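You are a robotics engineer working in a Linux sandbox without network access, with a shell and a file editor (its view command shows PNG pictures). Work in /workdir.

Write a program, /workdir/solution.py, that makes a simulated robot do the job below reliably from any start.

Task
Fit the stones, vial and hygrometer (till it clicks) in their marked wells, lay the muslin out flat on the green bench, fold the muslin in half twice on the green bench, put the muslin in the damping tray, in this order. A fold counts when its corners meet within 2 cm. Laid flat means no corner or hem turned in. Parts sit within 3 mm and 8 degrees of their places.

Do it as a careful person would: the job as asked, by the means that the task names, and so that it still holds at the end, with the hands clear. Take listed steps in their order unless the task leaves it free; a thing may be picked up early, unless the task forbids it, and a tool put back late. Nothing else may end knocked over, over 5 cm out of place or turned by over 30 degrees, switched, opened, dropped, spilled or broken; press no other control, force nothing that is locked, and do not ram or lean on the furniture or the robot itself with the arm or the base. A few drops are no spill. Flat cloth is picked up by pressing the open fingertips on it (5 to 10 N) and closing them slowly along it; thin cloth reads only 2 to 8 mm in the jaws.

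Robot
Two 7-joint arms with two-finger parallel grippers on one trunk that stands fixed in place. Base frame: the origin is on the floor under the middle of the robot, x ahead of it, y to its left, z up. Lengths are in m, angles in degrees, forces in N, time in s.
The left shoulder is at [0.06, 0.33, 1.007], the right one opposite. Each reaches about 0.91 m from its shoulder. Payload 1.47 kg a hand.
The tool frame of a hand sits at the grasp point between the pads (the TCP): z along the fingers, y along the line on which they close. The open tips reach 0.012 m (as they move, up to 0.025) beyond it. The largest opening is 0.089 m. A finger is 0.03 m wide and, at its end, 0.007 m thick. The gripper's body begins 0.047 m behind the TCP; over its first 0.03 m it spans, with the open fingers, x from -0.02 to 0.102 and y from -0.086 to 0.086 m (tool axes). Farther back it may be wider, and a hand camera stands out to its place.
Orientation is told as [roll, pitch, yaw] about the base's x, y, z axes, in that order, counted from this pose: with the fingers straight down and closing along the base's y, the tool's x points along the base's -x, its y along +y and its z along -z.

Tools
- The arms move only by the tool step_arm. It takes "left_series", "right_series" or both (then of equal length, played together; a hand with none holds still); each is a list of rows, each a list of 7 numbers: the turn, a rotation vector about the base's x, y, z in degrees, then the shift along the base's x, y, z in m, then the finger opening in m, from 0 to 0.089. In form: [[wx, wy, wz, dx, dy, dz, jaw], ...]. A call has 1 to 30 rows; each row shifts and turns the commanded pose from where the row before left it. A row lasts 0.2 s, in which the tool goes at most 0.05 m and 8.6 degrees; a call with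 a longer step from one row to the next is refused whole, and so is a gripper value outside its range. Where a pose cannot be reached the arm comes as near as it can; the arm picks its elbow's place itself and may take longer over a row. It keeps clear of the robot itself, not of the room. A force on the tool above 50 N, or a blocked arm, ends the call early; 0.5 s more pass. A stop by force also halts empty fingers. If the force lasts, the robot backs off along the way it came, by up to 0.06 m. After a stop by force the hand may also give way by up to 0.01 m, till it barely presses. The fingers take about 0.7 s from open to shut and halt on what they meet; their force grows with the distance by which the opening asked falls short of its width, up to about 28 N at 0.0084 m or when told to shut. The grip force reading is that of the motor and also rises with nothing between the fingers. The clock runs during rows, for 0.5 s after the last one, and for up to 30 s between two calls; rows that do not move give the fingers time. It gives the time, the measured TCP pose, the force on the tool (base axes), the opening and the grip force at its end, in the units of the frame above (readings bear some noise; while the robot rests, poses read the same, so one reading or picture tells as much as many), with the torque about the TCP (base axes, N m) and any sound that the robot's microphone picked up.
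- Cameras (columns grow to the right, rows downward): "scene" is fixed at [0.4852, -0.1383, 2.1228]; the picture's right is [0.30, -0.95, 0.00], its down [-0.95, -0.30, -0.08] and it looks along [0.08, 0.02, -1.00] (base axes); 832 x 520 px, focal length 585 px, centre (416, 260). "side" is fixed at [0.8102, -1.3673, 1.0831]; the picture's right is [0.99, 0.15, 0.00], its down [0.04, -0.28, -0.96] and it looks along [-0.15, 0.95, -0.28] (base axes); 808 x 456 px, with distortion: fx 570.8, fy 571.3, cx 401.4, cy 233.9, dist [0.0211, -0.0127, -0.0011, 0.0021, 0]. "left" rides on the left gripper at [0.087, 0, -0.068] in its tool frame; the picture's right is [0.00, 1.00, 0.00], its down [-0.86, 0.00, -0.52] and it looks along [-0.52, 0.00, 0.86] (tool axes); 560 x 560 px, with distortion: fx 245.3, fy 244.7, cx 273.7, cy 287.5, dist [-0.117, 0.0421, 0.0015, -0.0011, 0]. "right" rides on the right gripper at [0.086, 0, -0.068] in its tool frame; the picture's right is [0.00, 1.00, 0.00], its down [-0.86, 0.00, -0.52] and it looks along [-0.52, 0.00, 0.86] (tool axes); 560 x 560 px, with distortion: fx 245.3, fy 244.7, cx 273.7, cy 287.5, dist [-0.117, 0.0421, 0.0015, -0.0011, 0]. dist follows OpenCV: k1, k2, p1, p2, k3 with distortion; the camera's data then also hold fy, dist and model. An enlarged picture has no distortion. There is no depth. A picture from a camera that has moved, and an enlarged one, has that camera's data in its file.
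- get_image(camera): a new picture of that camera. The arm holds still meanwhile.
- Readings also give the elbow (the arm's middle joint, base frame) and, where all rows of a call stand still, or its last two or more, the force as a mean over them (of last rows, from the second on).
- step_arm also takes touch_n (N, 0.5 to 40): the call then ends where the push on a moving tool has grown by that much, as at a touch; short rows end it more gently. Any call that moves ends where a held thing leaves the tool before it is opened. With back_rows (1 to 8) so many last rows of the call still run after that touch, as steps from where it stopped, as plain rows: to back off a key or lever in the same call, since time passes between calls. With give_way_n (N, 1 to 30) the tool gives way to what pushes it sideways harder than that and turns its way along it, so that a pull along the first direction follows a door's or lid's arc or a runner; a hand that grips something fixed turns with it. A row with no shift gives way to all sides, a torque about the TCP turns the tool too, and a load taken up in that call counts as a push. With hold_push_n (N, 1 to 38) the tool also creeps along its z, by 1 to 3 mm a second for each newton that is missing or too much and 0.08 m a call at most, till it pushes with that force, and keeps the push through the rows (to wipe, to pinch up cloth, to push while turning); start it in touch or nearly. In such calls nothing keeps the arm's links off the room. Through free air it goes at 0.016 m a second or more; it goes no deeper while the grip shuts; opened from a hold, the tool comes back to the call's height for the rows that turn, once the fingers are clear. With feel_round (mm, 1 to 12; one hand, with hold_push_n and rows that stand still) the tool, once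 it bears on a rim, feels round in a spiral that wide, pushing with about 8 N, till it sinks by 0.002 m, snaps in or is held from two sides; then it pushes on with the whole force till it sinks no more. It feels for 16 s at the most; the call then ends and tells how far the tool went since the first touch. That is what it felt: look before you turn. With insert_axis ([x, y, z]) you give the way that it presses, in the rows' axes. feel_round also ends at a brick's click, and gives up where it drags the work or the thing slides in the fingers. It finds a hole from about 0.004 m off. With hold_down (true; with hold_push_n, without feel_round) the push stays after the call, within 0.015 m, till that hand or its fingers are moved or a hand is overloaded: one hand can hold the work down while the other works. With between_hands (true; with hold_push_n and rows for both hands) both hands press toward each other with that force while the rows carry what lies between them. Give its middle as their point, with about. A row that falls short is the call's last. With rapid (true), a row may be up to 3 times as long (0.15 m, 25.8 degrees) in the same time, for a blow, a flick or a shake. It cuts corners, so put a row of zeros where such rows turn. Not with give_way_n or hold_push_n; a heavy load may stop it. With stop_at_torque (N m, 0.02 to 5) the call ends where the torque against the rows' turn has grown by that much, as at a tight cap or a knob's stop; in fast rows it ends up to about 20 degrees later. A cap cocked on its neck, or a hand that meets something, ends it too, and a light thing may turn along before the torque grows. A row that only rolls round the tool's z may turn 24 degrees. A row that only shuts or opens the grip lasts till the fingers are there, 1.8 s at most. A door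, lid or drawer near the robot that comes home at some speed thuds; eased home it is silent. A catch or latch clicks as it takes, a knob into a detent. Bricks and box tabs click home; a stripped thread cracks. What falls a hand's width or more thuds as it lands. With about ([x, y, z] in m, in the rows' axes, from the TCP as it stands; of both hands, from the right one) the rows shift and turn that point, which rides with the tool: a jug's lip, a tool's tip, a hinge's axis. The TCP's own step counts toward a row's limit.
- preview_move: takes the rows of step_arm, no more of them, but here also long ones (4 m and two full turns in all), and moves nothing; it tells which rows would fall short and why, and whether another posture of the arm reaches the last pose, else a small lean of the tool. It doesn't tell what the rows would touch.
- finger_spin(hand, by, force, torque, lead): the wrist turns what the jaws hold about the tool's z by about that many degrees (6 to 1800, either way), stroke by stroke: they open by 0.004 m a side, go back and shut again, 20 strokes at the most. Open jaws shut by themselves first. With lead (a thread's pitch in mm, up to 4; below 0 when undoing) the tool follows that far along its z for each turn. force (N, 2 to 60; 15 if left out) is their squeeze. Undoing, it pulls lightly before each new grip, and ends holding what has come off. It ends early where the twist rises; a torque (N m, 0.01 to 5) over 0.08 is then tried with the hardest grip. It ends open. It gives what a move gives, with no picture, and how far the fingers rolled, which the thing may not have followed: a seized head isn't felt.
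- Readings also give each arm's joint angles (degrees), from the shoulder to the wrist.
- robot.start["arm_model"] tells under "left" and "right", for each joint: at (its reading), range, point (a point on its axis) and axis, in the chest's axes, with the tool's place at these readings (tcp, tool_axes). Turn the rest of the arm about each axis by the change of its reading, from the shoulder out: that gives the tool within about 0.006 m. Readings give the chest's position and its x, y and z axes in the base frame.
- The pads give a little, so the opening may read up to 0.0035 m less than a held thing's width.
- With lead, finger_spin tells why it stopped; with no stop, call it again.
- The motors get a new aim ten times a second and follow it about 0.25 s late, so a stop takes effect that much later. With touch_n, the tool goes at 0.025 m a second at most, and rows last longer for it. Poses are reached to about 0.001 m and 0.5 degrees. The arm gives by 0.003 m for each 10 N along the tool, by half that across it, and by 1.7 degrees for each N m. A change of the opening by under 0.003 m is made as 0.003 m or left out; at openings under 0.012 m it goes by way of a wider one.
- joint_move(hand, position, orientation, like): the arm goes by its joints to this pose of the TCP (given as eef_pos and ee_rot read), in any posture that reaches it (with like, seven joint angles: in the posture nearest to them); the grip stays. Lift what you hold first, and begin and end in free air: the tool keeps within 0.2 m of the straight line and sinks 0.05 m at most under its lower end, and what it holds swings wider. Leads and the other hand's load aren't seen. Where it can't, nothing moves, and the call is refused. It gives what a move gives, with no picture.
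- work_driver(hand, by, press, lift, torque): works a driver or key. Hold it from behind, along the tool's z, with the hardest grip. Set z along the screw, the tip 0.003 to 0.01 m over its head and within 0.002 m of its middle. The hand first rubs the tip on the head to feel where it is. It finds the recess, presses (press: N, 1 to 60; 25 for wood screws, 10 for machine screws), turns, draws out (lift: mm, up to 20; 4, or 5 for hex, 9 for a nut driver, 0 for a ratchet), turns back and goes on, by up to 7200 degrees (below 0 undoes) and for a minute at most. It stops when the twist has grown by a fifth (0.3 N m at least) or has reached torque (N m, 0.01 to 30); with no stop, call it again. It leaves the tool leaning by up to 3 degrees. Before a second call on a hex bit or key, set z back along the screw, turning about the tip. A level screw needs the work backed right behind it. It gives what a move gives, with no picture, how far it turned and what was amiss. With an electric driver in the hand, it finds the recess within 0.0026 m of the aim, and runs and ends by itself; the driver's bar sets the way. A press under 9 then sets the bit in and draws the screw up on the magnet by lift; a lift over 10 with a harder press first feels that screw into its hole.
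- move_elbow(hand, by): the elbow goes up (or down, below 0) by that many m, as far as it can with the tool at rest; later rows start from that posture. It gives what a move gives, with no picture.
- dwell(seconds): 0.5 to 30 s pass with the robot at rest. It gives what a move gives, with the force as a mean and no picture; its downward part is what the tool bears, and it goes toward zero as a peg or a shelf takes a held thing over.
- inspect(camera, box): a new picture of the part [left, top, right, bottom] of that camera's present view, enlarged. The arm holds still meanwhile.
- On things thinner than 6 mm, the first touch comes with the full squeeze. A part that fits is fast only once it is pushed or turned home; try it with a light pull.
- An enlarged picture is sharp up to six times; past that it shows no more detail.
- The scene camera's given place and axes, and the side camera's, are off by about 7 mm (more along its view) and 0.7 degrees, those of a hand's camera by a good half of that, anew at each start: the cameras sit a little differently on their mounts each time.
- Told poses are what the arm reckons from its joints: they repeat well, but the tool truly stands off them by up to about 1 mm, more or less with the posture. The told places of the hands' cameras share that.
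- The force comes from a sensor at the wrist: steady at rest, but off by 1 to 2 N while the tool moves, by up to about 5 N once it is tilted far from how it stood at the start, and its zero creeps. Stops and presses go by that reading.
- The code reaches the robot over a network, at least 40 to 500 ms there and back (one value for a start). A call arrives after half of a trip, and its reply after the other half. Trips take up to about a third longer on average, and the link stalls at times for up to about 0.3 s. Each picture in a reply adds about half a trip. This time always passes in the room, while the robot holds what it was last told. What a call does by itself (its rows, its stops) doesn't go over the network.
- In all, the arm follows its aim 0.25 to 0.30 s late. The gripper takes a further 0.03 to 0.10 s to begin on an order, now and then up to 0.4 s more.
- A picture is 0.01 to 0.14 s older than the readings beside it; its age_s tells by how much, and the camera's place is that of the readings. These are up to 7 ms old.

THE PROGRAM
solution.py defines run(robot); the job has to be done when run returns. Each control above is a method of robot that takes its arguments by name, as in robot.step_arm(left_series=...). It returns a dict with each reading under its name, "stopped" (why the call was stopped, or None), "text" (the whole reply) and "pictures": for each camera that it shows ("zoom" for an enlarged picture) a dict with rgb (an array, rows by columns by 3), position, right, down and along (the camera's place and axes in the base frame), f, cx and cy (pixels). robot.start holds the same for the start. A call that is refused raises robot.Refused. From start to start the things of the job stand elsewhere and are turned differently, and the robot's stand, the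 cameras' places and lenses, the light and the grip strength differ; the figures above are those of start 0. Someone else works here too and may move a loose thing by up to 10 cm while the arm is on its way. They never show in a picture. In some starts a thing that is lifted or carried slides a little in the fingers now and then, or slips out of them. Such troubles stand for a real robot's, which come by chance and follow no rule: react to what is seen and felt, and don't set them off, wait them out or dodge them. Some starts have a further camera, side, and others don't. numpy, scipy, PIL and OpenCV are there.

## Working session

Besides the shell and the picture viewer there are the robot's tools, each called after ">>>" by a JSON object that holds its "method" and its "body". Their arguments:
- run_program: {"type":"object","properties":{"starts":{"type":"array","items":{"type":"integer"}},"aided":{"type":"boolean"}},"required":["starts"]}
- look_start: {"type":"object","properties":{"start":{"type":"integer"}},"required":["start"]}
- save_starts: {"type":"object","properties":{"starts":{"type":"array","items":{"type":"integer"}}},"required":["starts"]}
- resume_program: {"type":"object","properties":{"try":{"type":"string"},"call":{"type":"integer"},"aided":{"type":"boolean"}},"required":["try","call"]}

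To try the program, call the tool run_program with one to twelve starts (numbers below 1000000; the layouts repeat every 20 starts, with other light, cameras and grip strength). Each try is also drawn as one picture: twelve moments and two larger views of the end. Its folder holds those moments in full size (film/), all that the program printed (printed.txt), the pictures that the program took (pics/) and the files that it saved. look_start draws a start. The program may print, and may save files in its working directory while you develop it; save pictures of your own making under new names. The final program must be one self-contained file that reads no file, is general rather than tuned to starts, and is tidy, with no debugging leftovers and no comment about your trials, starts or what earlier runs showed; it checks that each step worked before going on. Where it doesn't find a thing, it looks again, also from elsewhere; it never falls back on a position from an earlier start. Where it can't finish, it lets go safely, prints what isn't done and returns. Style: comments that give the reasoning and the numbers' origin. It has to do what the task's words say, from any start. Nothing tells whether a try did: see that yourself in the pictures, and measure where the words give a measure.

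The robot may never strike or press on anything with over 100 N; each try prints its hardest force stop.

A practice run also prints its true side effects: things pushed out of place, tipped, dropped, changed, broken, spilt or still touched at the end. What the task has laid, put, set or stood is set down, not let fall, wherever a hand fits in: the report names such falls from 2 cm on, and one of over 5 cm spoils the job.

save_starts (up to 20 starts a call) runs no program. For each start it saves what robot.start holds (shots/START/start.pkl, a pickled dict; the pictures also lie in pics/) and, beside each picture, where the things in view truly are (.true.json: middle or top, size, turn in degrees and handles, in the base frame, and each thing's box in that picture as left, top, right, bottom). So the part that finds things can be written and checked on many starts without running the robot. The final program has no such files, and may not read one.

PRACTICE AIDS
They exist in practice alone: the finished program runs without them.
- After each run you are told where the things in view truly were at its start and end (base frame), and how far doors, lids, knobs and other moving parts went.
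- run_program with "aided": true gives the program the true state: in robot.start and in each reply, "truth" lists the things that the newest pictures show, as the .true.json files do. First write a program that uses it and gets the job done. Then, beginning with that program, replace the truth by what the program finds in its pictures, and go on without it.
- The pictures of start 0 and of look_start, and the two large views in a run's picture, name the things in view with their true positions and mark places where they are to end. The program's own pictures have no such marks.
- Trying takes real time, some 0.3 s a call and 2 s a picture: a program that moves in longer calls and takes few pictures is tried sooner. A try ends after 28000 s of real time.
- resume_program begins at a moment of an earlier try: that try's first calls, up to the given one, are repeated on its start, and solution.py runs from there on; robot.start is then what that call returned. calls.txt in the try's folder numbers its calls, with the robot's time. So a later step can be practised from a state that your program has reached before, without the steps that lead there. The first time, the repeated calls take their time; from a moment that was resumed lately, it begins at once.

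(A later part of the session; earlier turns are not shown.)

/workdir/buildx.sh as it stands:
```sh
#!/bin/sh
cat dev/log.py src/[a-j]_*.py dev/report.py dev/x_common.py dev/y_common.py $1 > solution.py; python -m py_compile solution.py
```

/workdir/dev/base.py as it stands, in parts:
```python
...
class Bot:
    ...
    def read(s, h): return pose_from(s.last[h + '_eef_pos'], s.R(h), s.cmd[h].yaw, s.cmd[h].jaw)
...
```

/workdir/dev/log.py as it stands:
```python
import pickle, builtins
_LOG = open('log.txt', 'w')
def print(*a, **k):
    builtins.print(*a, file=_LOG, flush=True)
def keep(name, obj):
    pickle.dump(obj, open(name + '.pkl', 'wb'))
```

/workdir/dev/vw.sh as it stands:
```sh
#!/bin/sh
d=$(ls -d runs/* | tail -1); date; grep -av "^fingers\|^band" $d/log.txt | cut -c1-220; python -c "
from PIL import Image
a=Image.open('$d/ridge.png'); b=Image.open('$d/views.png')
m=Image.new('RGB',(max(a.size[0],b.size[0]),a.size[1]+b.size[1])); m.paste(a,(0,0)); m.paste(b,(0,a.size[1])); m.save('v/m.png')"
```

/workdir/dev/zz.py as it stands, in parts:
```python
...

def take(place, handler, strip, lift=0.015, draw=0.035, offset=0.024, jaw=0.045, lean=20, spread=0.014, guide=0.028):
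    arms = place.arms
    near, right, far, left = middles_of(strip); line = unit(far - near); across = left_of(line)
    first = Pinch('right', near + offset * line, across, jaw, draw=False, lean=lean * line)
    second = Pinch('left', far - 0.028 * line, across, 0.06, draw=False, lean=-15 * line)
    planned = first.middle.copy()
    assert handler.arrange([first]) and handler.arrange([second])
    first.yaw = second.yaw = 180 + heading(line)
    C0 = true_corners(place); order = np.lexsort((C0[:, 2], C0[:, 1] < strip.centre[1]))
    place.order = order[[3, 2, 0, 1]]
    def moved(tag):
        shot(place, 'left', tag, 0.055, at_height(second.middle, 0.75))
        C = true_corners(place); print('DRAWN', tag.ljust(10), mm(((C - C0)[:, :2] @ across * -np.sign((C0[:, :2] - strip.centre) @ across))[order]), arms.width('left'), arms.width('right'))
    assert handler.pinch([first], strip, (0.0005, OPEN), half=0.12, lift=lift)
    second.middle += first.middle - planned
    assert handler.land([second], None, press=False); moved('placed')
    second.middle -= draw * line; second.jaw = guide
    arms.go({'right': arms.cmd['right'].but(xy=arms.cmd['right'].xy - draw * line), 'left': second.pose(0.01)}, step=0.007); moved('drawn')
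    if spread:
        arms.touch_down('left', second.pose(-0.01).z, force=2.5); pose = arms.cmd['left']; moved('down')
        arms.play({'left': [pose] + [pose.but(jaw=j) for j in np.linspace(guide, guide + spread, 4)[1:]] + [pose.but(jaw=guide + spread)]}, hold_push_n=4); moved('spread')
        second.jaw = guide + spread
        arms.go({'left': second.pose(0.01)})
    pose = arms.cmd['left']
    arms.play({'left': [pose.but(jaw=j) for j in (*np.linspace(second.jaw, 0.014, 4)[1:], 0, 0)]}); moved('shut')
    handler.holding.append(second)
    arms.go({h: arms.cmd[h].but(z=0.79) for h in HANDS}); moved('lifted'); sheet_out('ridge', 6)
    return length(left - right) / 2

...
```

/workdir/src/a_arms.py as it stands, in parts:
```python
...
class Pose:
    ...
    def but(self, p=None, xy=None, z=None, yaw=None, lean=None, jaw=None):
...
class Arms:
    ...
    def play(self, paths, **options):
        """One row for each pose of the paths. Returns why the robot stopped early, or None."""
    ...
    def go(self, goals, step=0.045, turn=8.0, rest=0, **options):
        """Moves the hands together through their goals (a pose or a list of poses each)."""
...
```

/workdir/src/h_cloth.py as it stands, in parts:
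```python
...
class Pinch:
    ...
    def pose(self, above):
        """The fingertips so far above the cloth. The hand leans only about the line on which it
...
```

View /workdir/v/m.png

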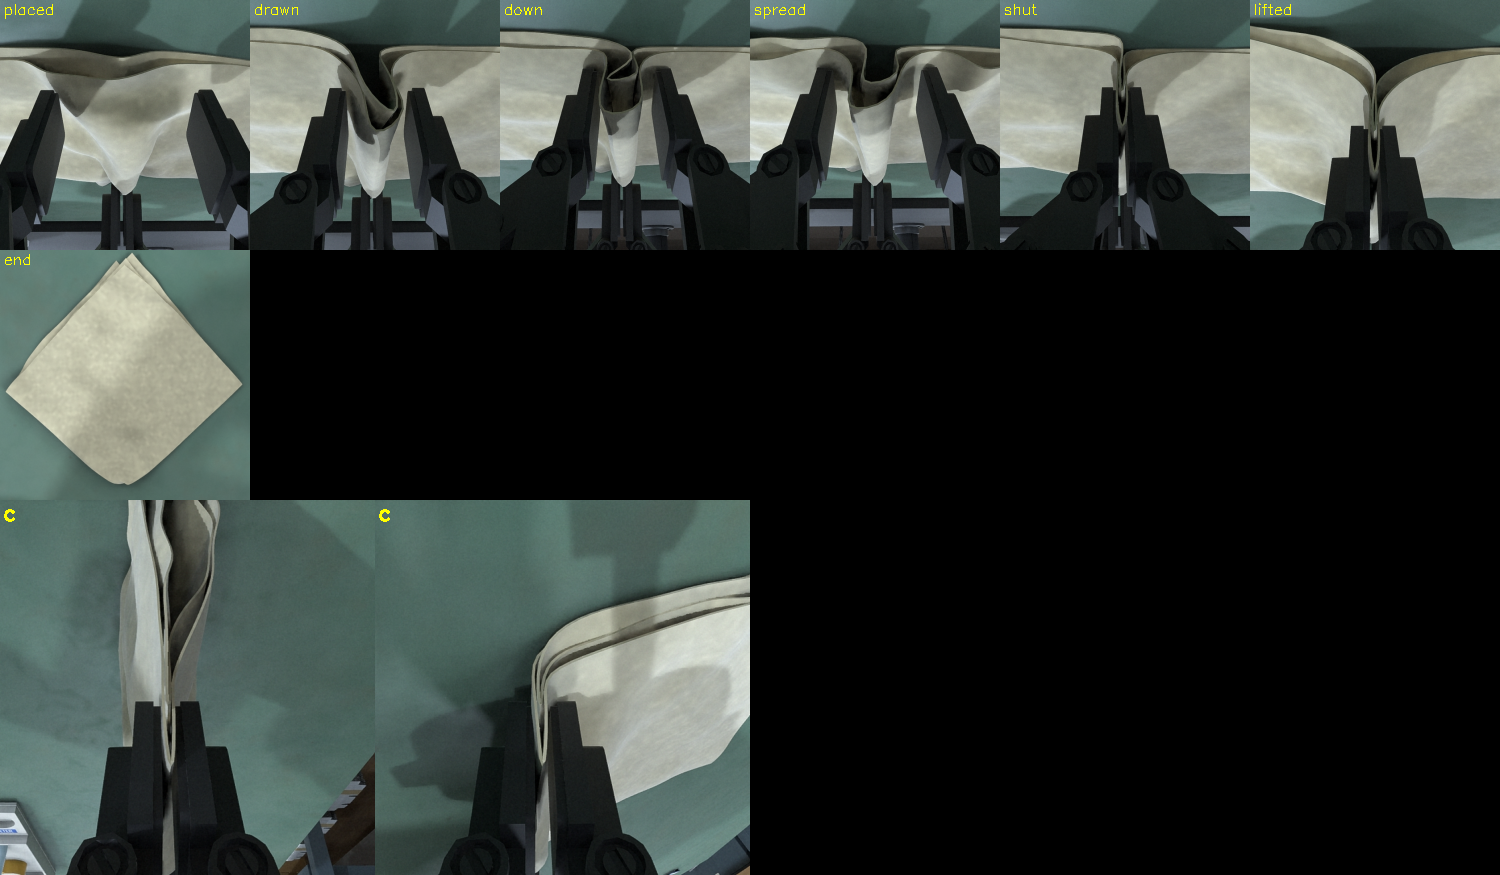

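```bash
cd /workdir && python - <<'E'
s=open('dev/z8.py').read()
a=s.index("    second.middle -= draw * line; second.jaw = guide"); b=s.index("    pose = arms.cmd['left']\n    arms.play({'left': [pose.but(jaw=j) for j in (*np")
s=s[:a]+"""    for draw, guide, rise, up in phases:
        second.middle -= draw * line; second.jaw = guide
        arms.go({'right': arms.cmd['right'].but(xy=arms.cmd['right'].xy - draw * line, z=arms.cmd['right'].z + rise), 'left': second.pose(up)}, step=0.005); moved('g%.0f' % (guide * 1e3))
"""+s[b:]
s=s.replace("draw=0.035, offset=0.024, jaw=0.045, lean=20, spread=0.014, guide=0.028","offset=0.02, jaw=0.045, lean=20, phases=()")
s=s.replace("(*np.linspace(second.jaw, 0.014, 4)[1:], 0, 0)","(0.013, 0, 0)")
open('dev/z9.py','w').write(s)
E
(cat dev/z9.py; echo "ARGS = dict(phases=[(0.025, 0.026, 0, 0.01), (0.008, 0.013, 0, 0.01), (0.025, 0.013, 0.01, 0.01)])") > dev/zz.py; ./buildx.sh dev/zz.py
```

```text
(no output)
```

>>> {"method": "resume_program", "body": {"try": "047_start361", "call": 132, "aided": true}}

```text
start 361: the program ran to its end; ended at 353 s after 49 calls; force stops 0; side effects: none; picture: runs/051_start361/film.png
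truly, at the start (base frame, m): damping tray middle [0.417, -0.452, 0.745], turned -1.0 degrees; clay stone middle [0.361, -0.561, 0.749], turned 179.0 degrees; clay stone middle [0.362, -0.493, 0.749], turned 179.0 degrees; clay stone middle [0.363, -0.425, 0.749], turned 179.0 degrees; water vial middle [0.472, -0.453, 0.774], turned 179.0 degrees; hygrometer middle [0.471, -0.553, 0.748], turned -1.0 degrees; muslin middle [0.603, 0.324, 0.752], its own corners [[0.617, 0.384, 0.731], [0.698, 0.327, 0.743], [0.575, 0.279, 0.753], [0.521, 0.374, 0.731]], 16% lying open; green bench top [0.58, -0.18, 0.73], turned -90.0 degrees; damper top [0.417, -0.495, 0.737], turned -1.0 degrees
truly, at the end (base frame, m): damping tray middle [0.417, -0.452, 0.745], turned -1.0 degrees; clay stone middle [0.361, -0.561, 0.749], turned 179.0 degrees; clay stone middle [0.362, -0.493, 0.749], turned 179.0 degrees; clay stone middle [0.363, -0.425, 0.749], turned 179.0 degrees; water vial middle [0.472, -0.453, 0.774], turned 179.0 degrees; hygrometer middle [0.471, -0.553, 0.748], turned -1.0 degrees; muslin middle [0.498, 0.108, 0.737], its own corners [[0.571, 0.188, 0.734], [0.561, 0.183, 0.738], [0.588, 0.178, 0.731], [0.595, 0.175, 0.739]], 25% lying open; green bench top [0.58, -0.18, 0.73], turned -90.0 degrees; damper top [0.417, -0.495, 0.737], turned -1.0 degrees
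```

```bash
cd /workdir && dev/vw.sh
```

```text
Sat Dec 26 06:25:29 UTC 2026
LOOK 1  t298 a0.50 0.49 size [167, 165, 355, 352] gaps [0, 4, 3, 1] skew [2, 3, 6, 1] dent 3 z 9 true [9, 10, 343, 347, 352, 356]
   shift right [1. 0.] 0.94
   widths [0.0019] [[0.438, 0.089]] [181]
DRAWN placed     [4, 5, 4, 3] 0.0599 0.0019
DRAWN g26        [14, 15, 17, 17] 0.0255 0.0019
DRAWN g13        [18, 20, 26, 26] 0.0129 0.0019
DRAWN g13        [30, 33, 37, 37] 0.0129 0.0019
DRAWN shut       [31, 33, 46, 47] 0.0033 0.0019
DRAWN lifted     [33, 36, 50, 50] 0.0033 0.0019
STATE carried      x [-42, -24, -18, 0] y [-4, -9, 0, -7] z [2, 4, 22, 34] spread 53
STATE carried      x [-7, 0, -24, -34] y [-9, -13, 0, -5] z [1, 9, 3, 7] spread 35
LOOK 2  t352 a0.25 0.25 size [171, 160, 164, 196] gaps [6, 0, 17, 4] skew [4, 7, 20, 1] dent 2 z 9 true [11, 12, 20, 28, 28, 35]
STATE end          x [-7, 0, -24, -34] y [-10, -13, 0, -5] z [1, 9, 4, 8] spread 35
```

View /workdir/v/m.png

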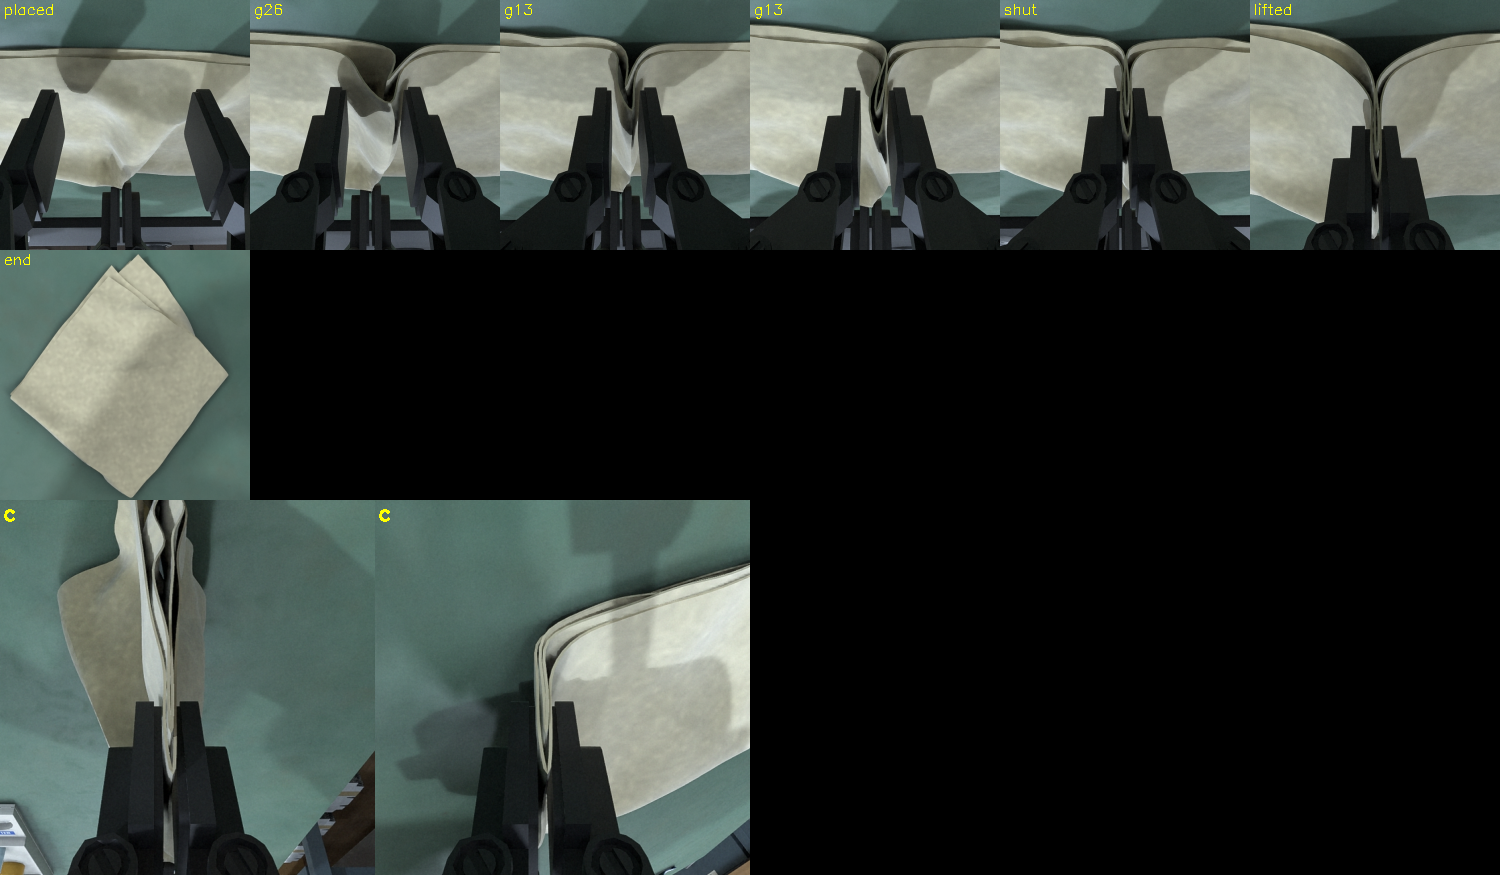

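```bash
cd /workdir && (cat dev/z9.py; echo "ARGS = dict(lift=0.035, offset=0.021, phases=[(0.02, 0.05, 0, 0.01), (0.015, 0.032, 0, 0.01), (0.006, 0.013, 0, 0.01), (0.015, 0.013, 0, 0.01)])") > dev/zz.py; ./buildx.sh dev/zz.py
```

```text
(no output)
```

>>> {"method": "resume_program", "body": {"try": "047_start361", "call": 132, "aided": true}}

```text
start 361: the program ran to its end; ended at 346 s after 47 calls; force stops 0; side effects: none; picture: runs/052_start361/film.png
truly, at the start (base frame, m): damping tray middle [0.417, -0.452, 0.745], turned -1.0 degrees; clay stone middle [0.361, -0.561, 0.749], turned 179.0 degrees; clay stone middle [0.362, -0.493, 0.749], turned 179.0 degrees; clay stone middle [0.363, -0.425, 0.749], turned 179.0 degrees; water vial middle [0.472, -0.453, 0.774], turned 179.0 degrees; hygrometer middle [0.471, -0.553, 0.748], turned -1.0 degrees; muslin middle [0.603, 0.324, 0.752], its own corners [[0.617, 0.384, 0.731], [0.698, 0.327, 0.743], [0.575, 0.279, 0.753], [0.521, 0.374, 0.731]], 16% lying open; green bench top [0.58, -0.18, 0.73], turned -90.0 degrees; damper top [0.417, -0.495, 0.737], turned -1.0 degrees
truly, at the end (base frame, m): damping tray middle [0.417, -0.452, 0.745], turned -1.0 degrees; clay stone middle [0.361, -0.561, 0.749], turned 179.0 degrees; clay stone middle [0.362, -0.493, 0.749], turned 179.0 degrees; clay stone middle [0.363, -0.425, 0.749], turned 179.0 degrees; water vial middle [0.472, -0.453, 0.774], turned 179.0 degrees; hygrometer middle [0.471, -0.553, 0.748], turned -1.0 degrees; muslin middle [0.508, 0.03, 0.749], its own corners [[0.533, 0.016, 0.733], [0.595, -0.005, 0.732], [0.508, 0.045, 0.731], [0.522, 0.009, 0.731]], 14% lying open; green bench top [0.58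, -0.18, 0.73], turned -90.0 degrees; damper top [0.417, -0.495, 0.737], turned -1.0 degrees
```

```bash
cd /workdir && dev/vw.sh
```

```text
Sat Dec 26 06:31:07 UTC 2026
LOOK 1  t296 a0.50 0.49 size [166, 165, 354, 351] gaps [0, 3, 4, 1] skew [2, 2, 5, 4] dent 2 z 9 true [9, 10, 343, 347, 352, 356]
   shift right [2. 0.] 0.94
   widths [0.0033] [[0.44, 0.09]] [181]
DRAWN placed     [3, 4, 3, 4] 0.0599 0.0033
DRAWN g50        [10, 12, 8, 8] 0.0488 0.0033
DRAWN g32        [16, 19, 7, 8] 0.0326 0.0033
DRAWN g13        [19, 22, 7, 8] 0.0133 0.0033
DRAWN g13        [23, 26, 9, 9] 0.0133 0.0033
DRAWN shut       [23, 26, 9, 9] 0.0 0.0033
DRAWN lifted     [23, 26, 9, 9] 0.0 0.0033
   LOST None [0.0019, 0.0]
   lag 342.1 [[0.001, -0.011, 0.001], [0.002, 0.014, -0.005]]
   lag 344.2 [[0.0, -0.012, 0.0], [0.001, 0.014, -0.006]]
   lag 345.2 [[0.0, -0.011, -0.0], [0.001, 0.014, -0.006]]
STATE carried      x [-87, -73, -62, 0] y [0, -36, -29, -50] z [1, 1, 3, 2] spread 100
STATE end          x [-87, -73, -62, 0] y [0, -36, -29, -50] z [1, 1, 3, 2] spread 100
Traceback (most recent call last):
  File "solution.py", line 1873, in run
    folder.lay_doubled(hanging); state(place, 'end'); shot(place, 'right', 'end', 0.12, at_height(handler.expected, 0.735)); sheet_out('ridge', 6)
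                                                                                        ~~~~~~~~~^^^^^^^^^^^^^^^^^^^^^^^^^
  File "solution.py", line 59, in at_height
    return np.concatenate([xy, np.broadcast_to(z, xy.shape[:-1])[..., None]], -1)
           ~~~~~~~~~~~~~~^^^^^^^^^^^^^^^^^^^^^^^^^^^^^^^^^^^^^^^^^^^^^^^^^^^^^^^^
ValueError: zero-dimensional arrays cannot be concatenated
```

View /workdir/v/m.png

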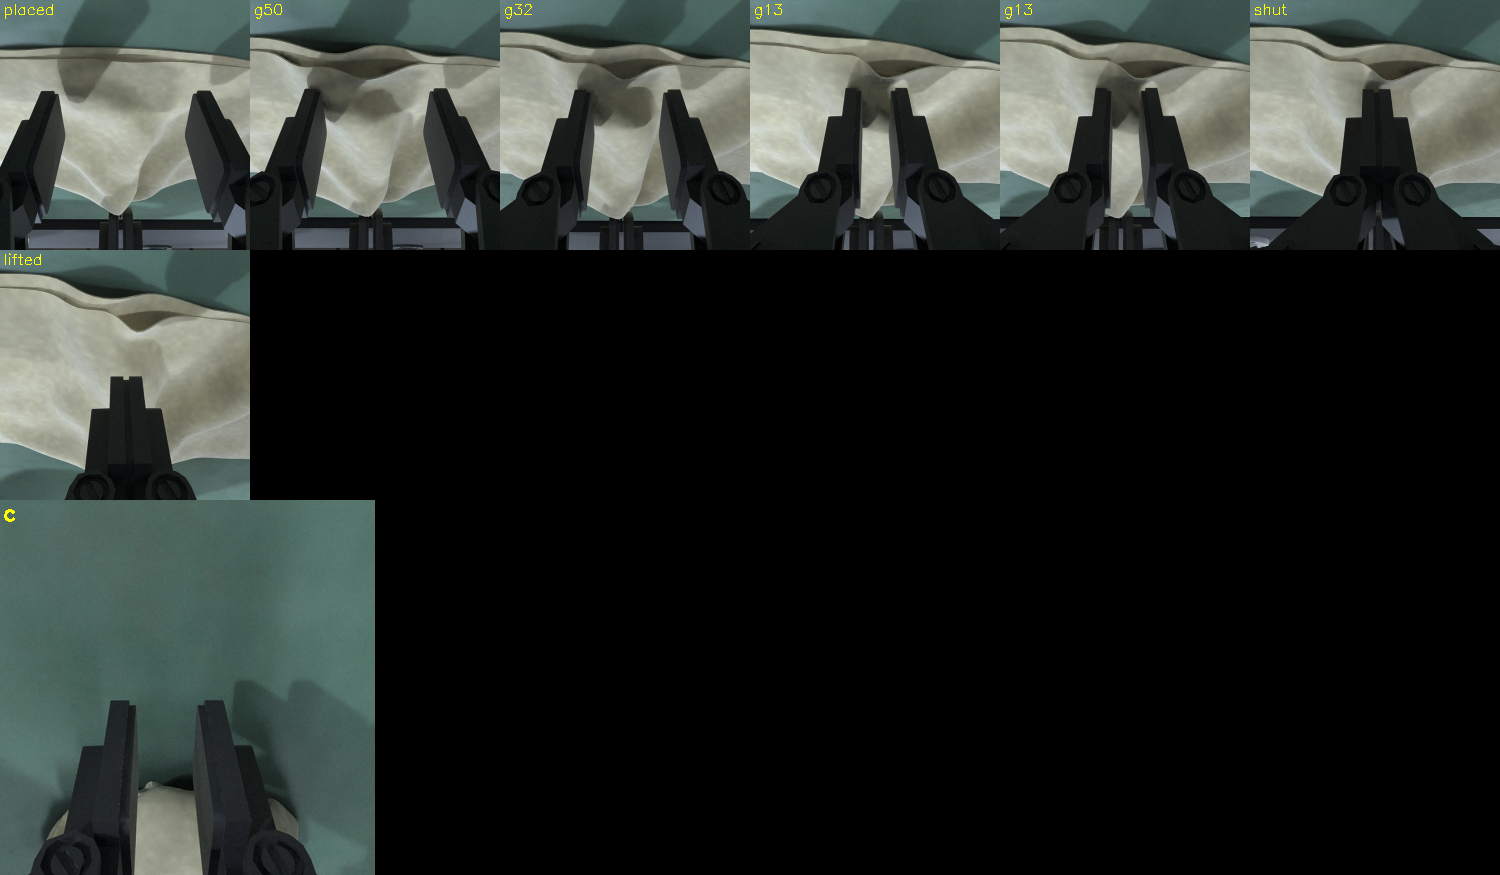

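```bash
cd /workdir; wc -l src/*.py; cat src/j_fold.py
```

```text
  241 src/a_arms.py
  181 src/b_eyes.py
  139 src/c_tray.py
   43 src/d_parts.py
  100 src/e_bench.py
  168 src/f_fit.py
  123 src/g_sheet.py
  238 src/h_cloth.py
  301 src/i_flatten.py
  175 src/j_fold.py
   41 src/k_run.py
 1750 total


# ---------------------------------------------------------------- folding the muslin

TWO_LAYERS = (0.00225, 0.007)   # what the jaws read on a pleat of two layers; one layer reads 0.002


class Folder:
    """The muslin is pinched at both ends of its middle line and lifted, so that the halves hang side
    by side with their corners together, and is then laid down doubled. No corner is touched."""

    def __init__(self, handler):
        self.handler, self.arms, self.place = handler, handler.arms, handler.place
        self.tail = toward(45)          # the side on which the true corners lie

    def drape(self, turn, end, ahead, way, over):
        """Lifts the held cloth to the height `over`, turns it and takes it along `ahead` to `end`.
        The way's stations are (distance from the end, height, backward lean of the fingers)."""
        held = {p.hand: self.arms.cmd[p.hand].but(lean=p.lean) for p in self.handler.holding}
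        middle, start = np.mean([pose.xy for pose in held.values()], 0), end - way[0][0] * ahead

        def station(xy, z, angle=turn, lean=0):
            rotation = toward(np.array([angle, angle + 90]))
            return {hand: Pose([*(xy + (pose.xy - middle) @ rotation), z], pose.yaw + angle, pose.lean @ rotation - lean * ahead)
                    for hand, pose in held.items()}

        parts = np.linspace(0, 1, 2 + int(abs(turn) / 15))
        aloft = [station(middle + part * (start - middle), over, part * turn) for part in parts]
        return (self.handler.carry(aloft + [station(start, way[0][1])], step=0.03, turn=6, rest=4)
                and self.handler.carry([station(end - back * ahead, z, lean=lean) for back, z, lean in way[1:]], step=0.025))

    def lay_doubled(self, hanging):
        """Lays the hanging halves down toward the robot. Their hems meet the bench on a slope of 1 in 5,
        so that they trail and no corner buckles under. At the end the fingers lean back by 25 degrees,
        for the fold to fall onto its side. Returns the folded sheet as seen then, or None."""
        handler, cmd, touch = self.handler, self.arms.cmd, BENCH_Z + hanging
        end, ahead = np.array([handler.near + 0.12, handler.middle]), np.array([-1.0, 0])
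        way = [(0.31, touch + 0.01, 0), (0.15, touch - 0.02, 0), (0.035, BENCH_Z + 0.05, 25), (0, BENCH_Z + 0.034, 25)]
        if not self.drape(wrap(90 - heading(cmd['left'].xy - cmd['right'].xy)), end, ahead, way, touch + 0.045):
            return None
        for pinch in handler.holding:
            # The finger that lies on the fold is the one to move.
            pinch.draw, pinch.way = True, pinch.way * np.sign(pinch.way_now(cmd[pinch.hand]) @ ahead)
        handler.let_go()
        handler.expected = end - hanging / 2 * ahead
        return handler.look()

    def take_sheet(self, sheet):
        """Pinches the middles of the side hems. Returns the length that will hang, or None."""
        near, right, far, left = middles_of(sheet)
        line = unit(left - right)
        pinches = [Pinch(hand, xy, left_of(line), 0.045, draw=False)
                   for hand, xy in zip(HANDS, (left - 0.018 * line, right + 0.018 * line))]
        if self.handler.arrange(pinches) and self.handler.pinch(pinches, sheet):
            return length(far - near) / 2

    def take_strip(self, strip):
        """On two loose layers the fingers may slide the top one alone. So the right hand first lifts
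        the folded edge, which raises a ridge in both, and the left hand takes that ridge's open end.
        The hands lean apart, to make room for the right one's camera."""
        near, right, far, left = middles_of(strip)
        line = unit(far - near)
        first = Pinch('right', near + 0.015 * line, left_of(line), 0.045, draw=False, lean=20 * line)
        second = Pinch('left', far - 0.028 * line, left_of(line), 0.06, draw=False, lean=-15 * line)
        planned = first.middle.copy()
        if not (self.handler.arrange([first]) and self.handler.arrange([second])):
            return None
        first.yaw = second.yaw = 180 + heading(line)
        if not self.handler.pinch([first], strip, TWO_LAYERS, half=0.12):
            return None
        pose = self.arms.cmd['right']
        second.middle += first.middle - planned - 0.035 * line
        if (self.handler.carry([{'right': pose.but(xy=pose.xy - 0.035 * line)}], step=0.01)
                and self.handler.pinch([second], None, TWO_LAYERS, press=False)):
            return length(left - right) / 2

    def halved(self, sheet, size, shrunk=0.01):
        """Whether the sheet is the rectangle of this size. The fold's bulge adds 5 mm, and layers that
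        miss each other by 2 cm add 10 mm more or leave a corner of its frame empty. A layer that is
        turned under or rumpled makes it smaller or uneven."""
        excess = sheet.size.T - np.sort(size)
        print('   excess', (excess * 1e3).round().tolist())  #DEV
        return -shrunk < excess.min() and max(excess.max(), sheet.gaps.max(), 2 * sheet.dent) < 0.016

    def fold(self, sheet, take):
        """Returns the folded sheet, or None. A missed pinch is tried again while the sheet keeps its
        shape, but for a pleat that was left in its middle, which the next pinch takes in."""
        first = sheet
        for _ in range(5):
            hanging = take(sheet)
            if hanging:
                return self.lay_doubled(hanging)
            sheet = self.handler.look()
            if not first.open - 0.07 < sheet.open < first.open + 0.02 or sheet.gaps.max() > 0.016:
                return None
        return None

    def fold_twice(self, sheet):
        """Returns the muslin folded in four, or None if a fold didn't come out true."""
        near, right, far, left = middles_of(sheet)
        depth, width = SIDES if length(left - right) > length(far - near) else SIDES[::-1]
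        self.tail = toward(45)
        note('fold1')  #DEV
        strip = self.fold(sheet, self.take_sheet)
        if strip is None or not self.halved(strip, [depth / 2, width]):
            return None
        note('fold2')  #DEV
        packet = self.fold(strip, self.take_strip)
        return packet if packet is not None and self.halved(packet, SIDES / 2) else None

    def way_to_bay(self, start, back):
        """Places for the hand, in along the bay's diagonal that comes from the far left, and the way
        in which the packet trails at each. It follows like a trailer 0.17 m long. Of many curves the
        one is taken that brings it in straightest, never pushes it and keeps it off the vial."""
        tray = self.place.tray
        bay, vial = tray.xy(BAY_MIDDLE), tray.well(3)
        ahead = max(SQUARE @ tray.frame / 2 ** 0.5, key=lambda diagonal: diagonal @ toward(-120))

        def curve(run_up, *asides):
            # The packet's middle trails the pinch by 0.08 m, and its corners lie 0.12 m from there.
            posts = [start, *(bay + np.c_[[-run_up, -0.1, 0.02, 0.08], [*asides, 0]] @ [ahead, left_of(ahead)])]
            places = np.vstack([np.linspace(a, b, 11)[1:] for a, b in zip(posts, posts[1:])])
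            moves, backs = np.diff(places, axis=0, prepend=[start]), [back]
            for move in moves:
                backs.append(unit(0.17 * backs[-1] - move))
            pushed = np.max(np.sum(moves * backs[:-1], 1) / length(moves))
            backs = np.array(backs[1:])
            to_vial = vial - places - 0.07 * backs
            clear = np.min(abs(np.sum(to_vial * backs, 1)) + abs(cross(to_vial, backs))) - 0.122 - 0.02
            inside = min(0.68 - length(places - SHOULDER['right'][:2]).max(), depth_in(self.place.bench, posts[1]) - 0.08)
            # Turning is best done on the bench, before the packet bears on the rim.
            swerve = abs(cross(backs[20:], backs[19:-1])).sum()
            cost = (abs(cross(backs[-1], ahead)) + 0.2 * swerve + 0.2 * length(moves).sum()
                    + 2 * max(pushed - 0.1, 0) - 30 * min(clear, 0) - 10 * min(inside, 0))
            return cost, places, backs

        wide = np.linspace(-0.12, 0.12, 9)
        curves = itertools.starmap(curve, itertools.product((0.37, 0.3, 0.22), wide, wide * 2 / 3, wide[2:7] / 3))
        return min(curves, key=lambda found: found[0])[1:]

    def stow(self, packet):
        """Takes the packet by its nose, the corner where the folds meet, and tows it over the bench and
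        the rim into the bay. If it hung free, its layers would fan out."""
        handler, arms = self.handler, self.arms
        self.place.see_tray()
        for _ in range(3):
            nose, _, tail, _ = np.roll(packet.frame, -np.argmin(packet.frame.sum(1)), 0)
            back = unit(tail - nose)
            # The outer finger lands on the bench, 3 mm lower than the inner one, and so gathers all layers.
            pinch = Pinch('right', nose + 0.02 * back, back, 0.05, lean=4 * back)
            if not handler.arrange([pinch]):
                return False
            pinch.yaw = heading(back) + 90
            if handler.pinch([pinch], packet, (TWO_LAYERS[0], OPEN)):
                break
            packet = handler.look()
        else:
            return False
        pose = arms.cmd['right']
        places, backs = self.way_to_bay(pose.xy, back)
        # The fingertips go 0.06 m over the bench, and sink once the nose has crossed the rim.
        heights = BENCH_Z + tip_length(0) + np.interp(length(places - places[-1]), [0, 0.05, 0.18], [0.022, 0.04, 0.06])
        stations = [{'right': Pose([*xy, z], pose.yaw + wrap(heading(trail) - heading(back)))}
                    for xy, z, trail in zip(places, heights, backs)]
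        if not handler.carry([{'right': pose.but(z=heights[0])}] + stations, step=0.016):
            return False
        pinch.floor, self.tail = BAY_Z, backs[-1]
        handler.let_go(smooth=True)
        note('tray')  #DEV
        self.place.see_tray()
        handler.expected = self.place.tray.xy(BAY_MIDDLE)
        packet = handler.look()
        bay = self.place.tray.xy(BAY_MIDDLE + BAY_HALF * SQUARE)
        print('   inside', round(min(depth_in(bay, p) for p in packet.outline), 3))  #DEV
        return min(depth_in(bay, p) for p in packet.outline) > -0.012 and self.halved(packet, SIDES / 2, shrunk=0.02)
```

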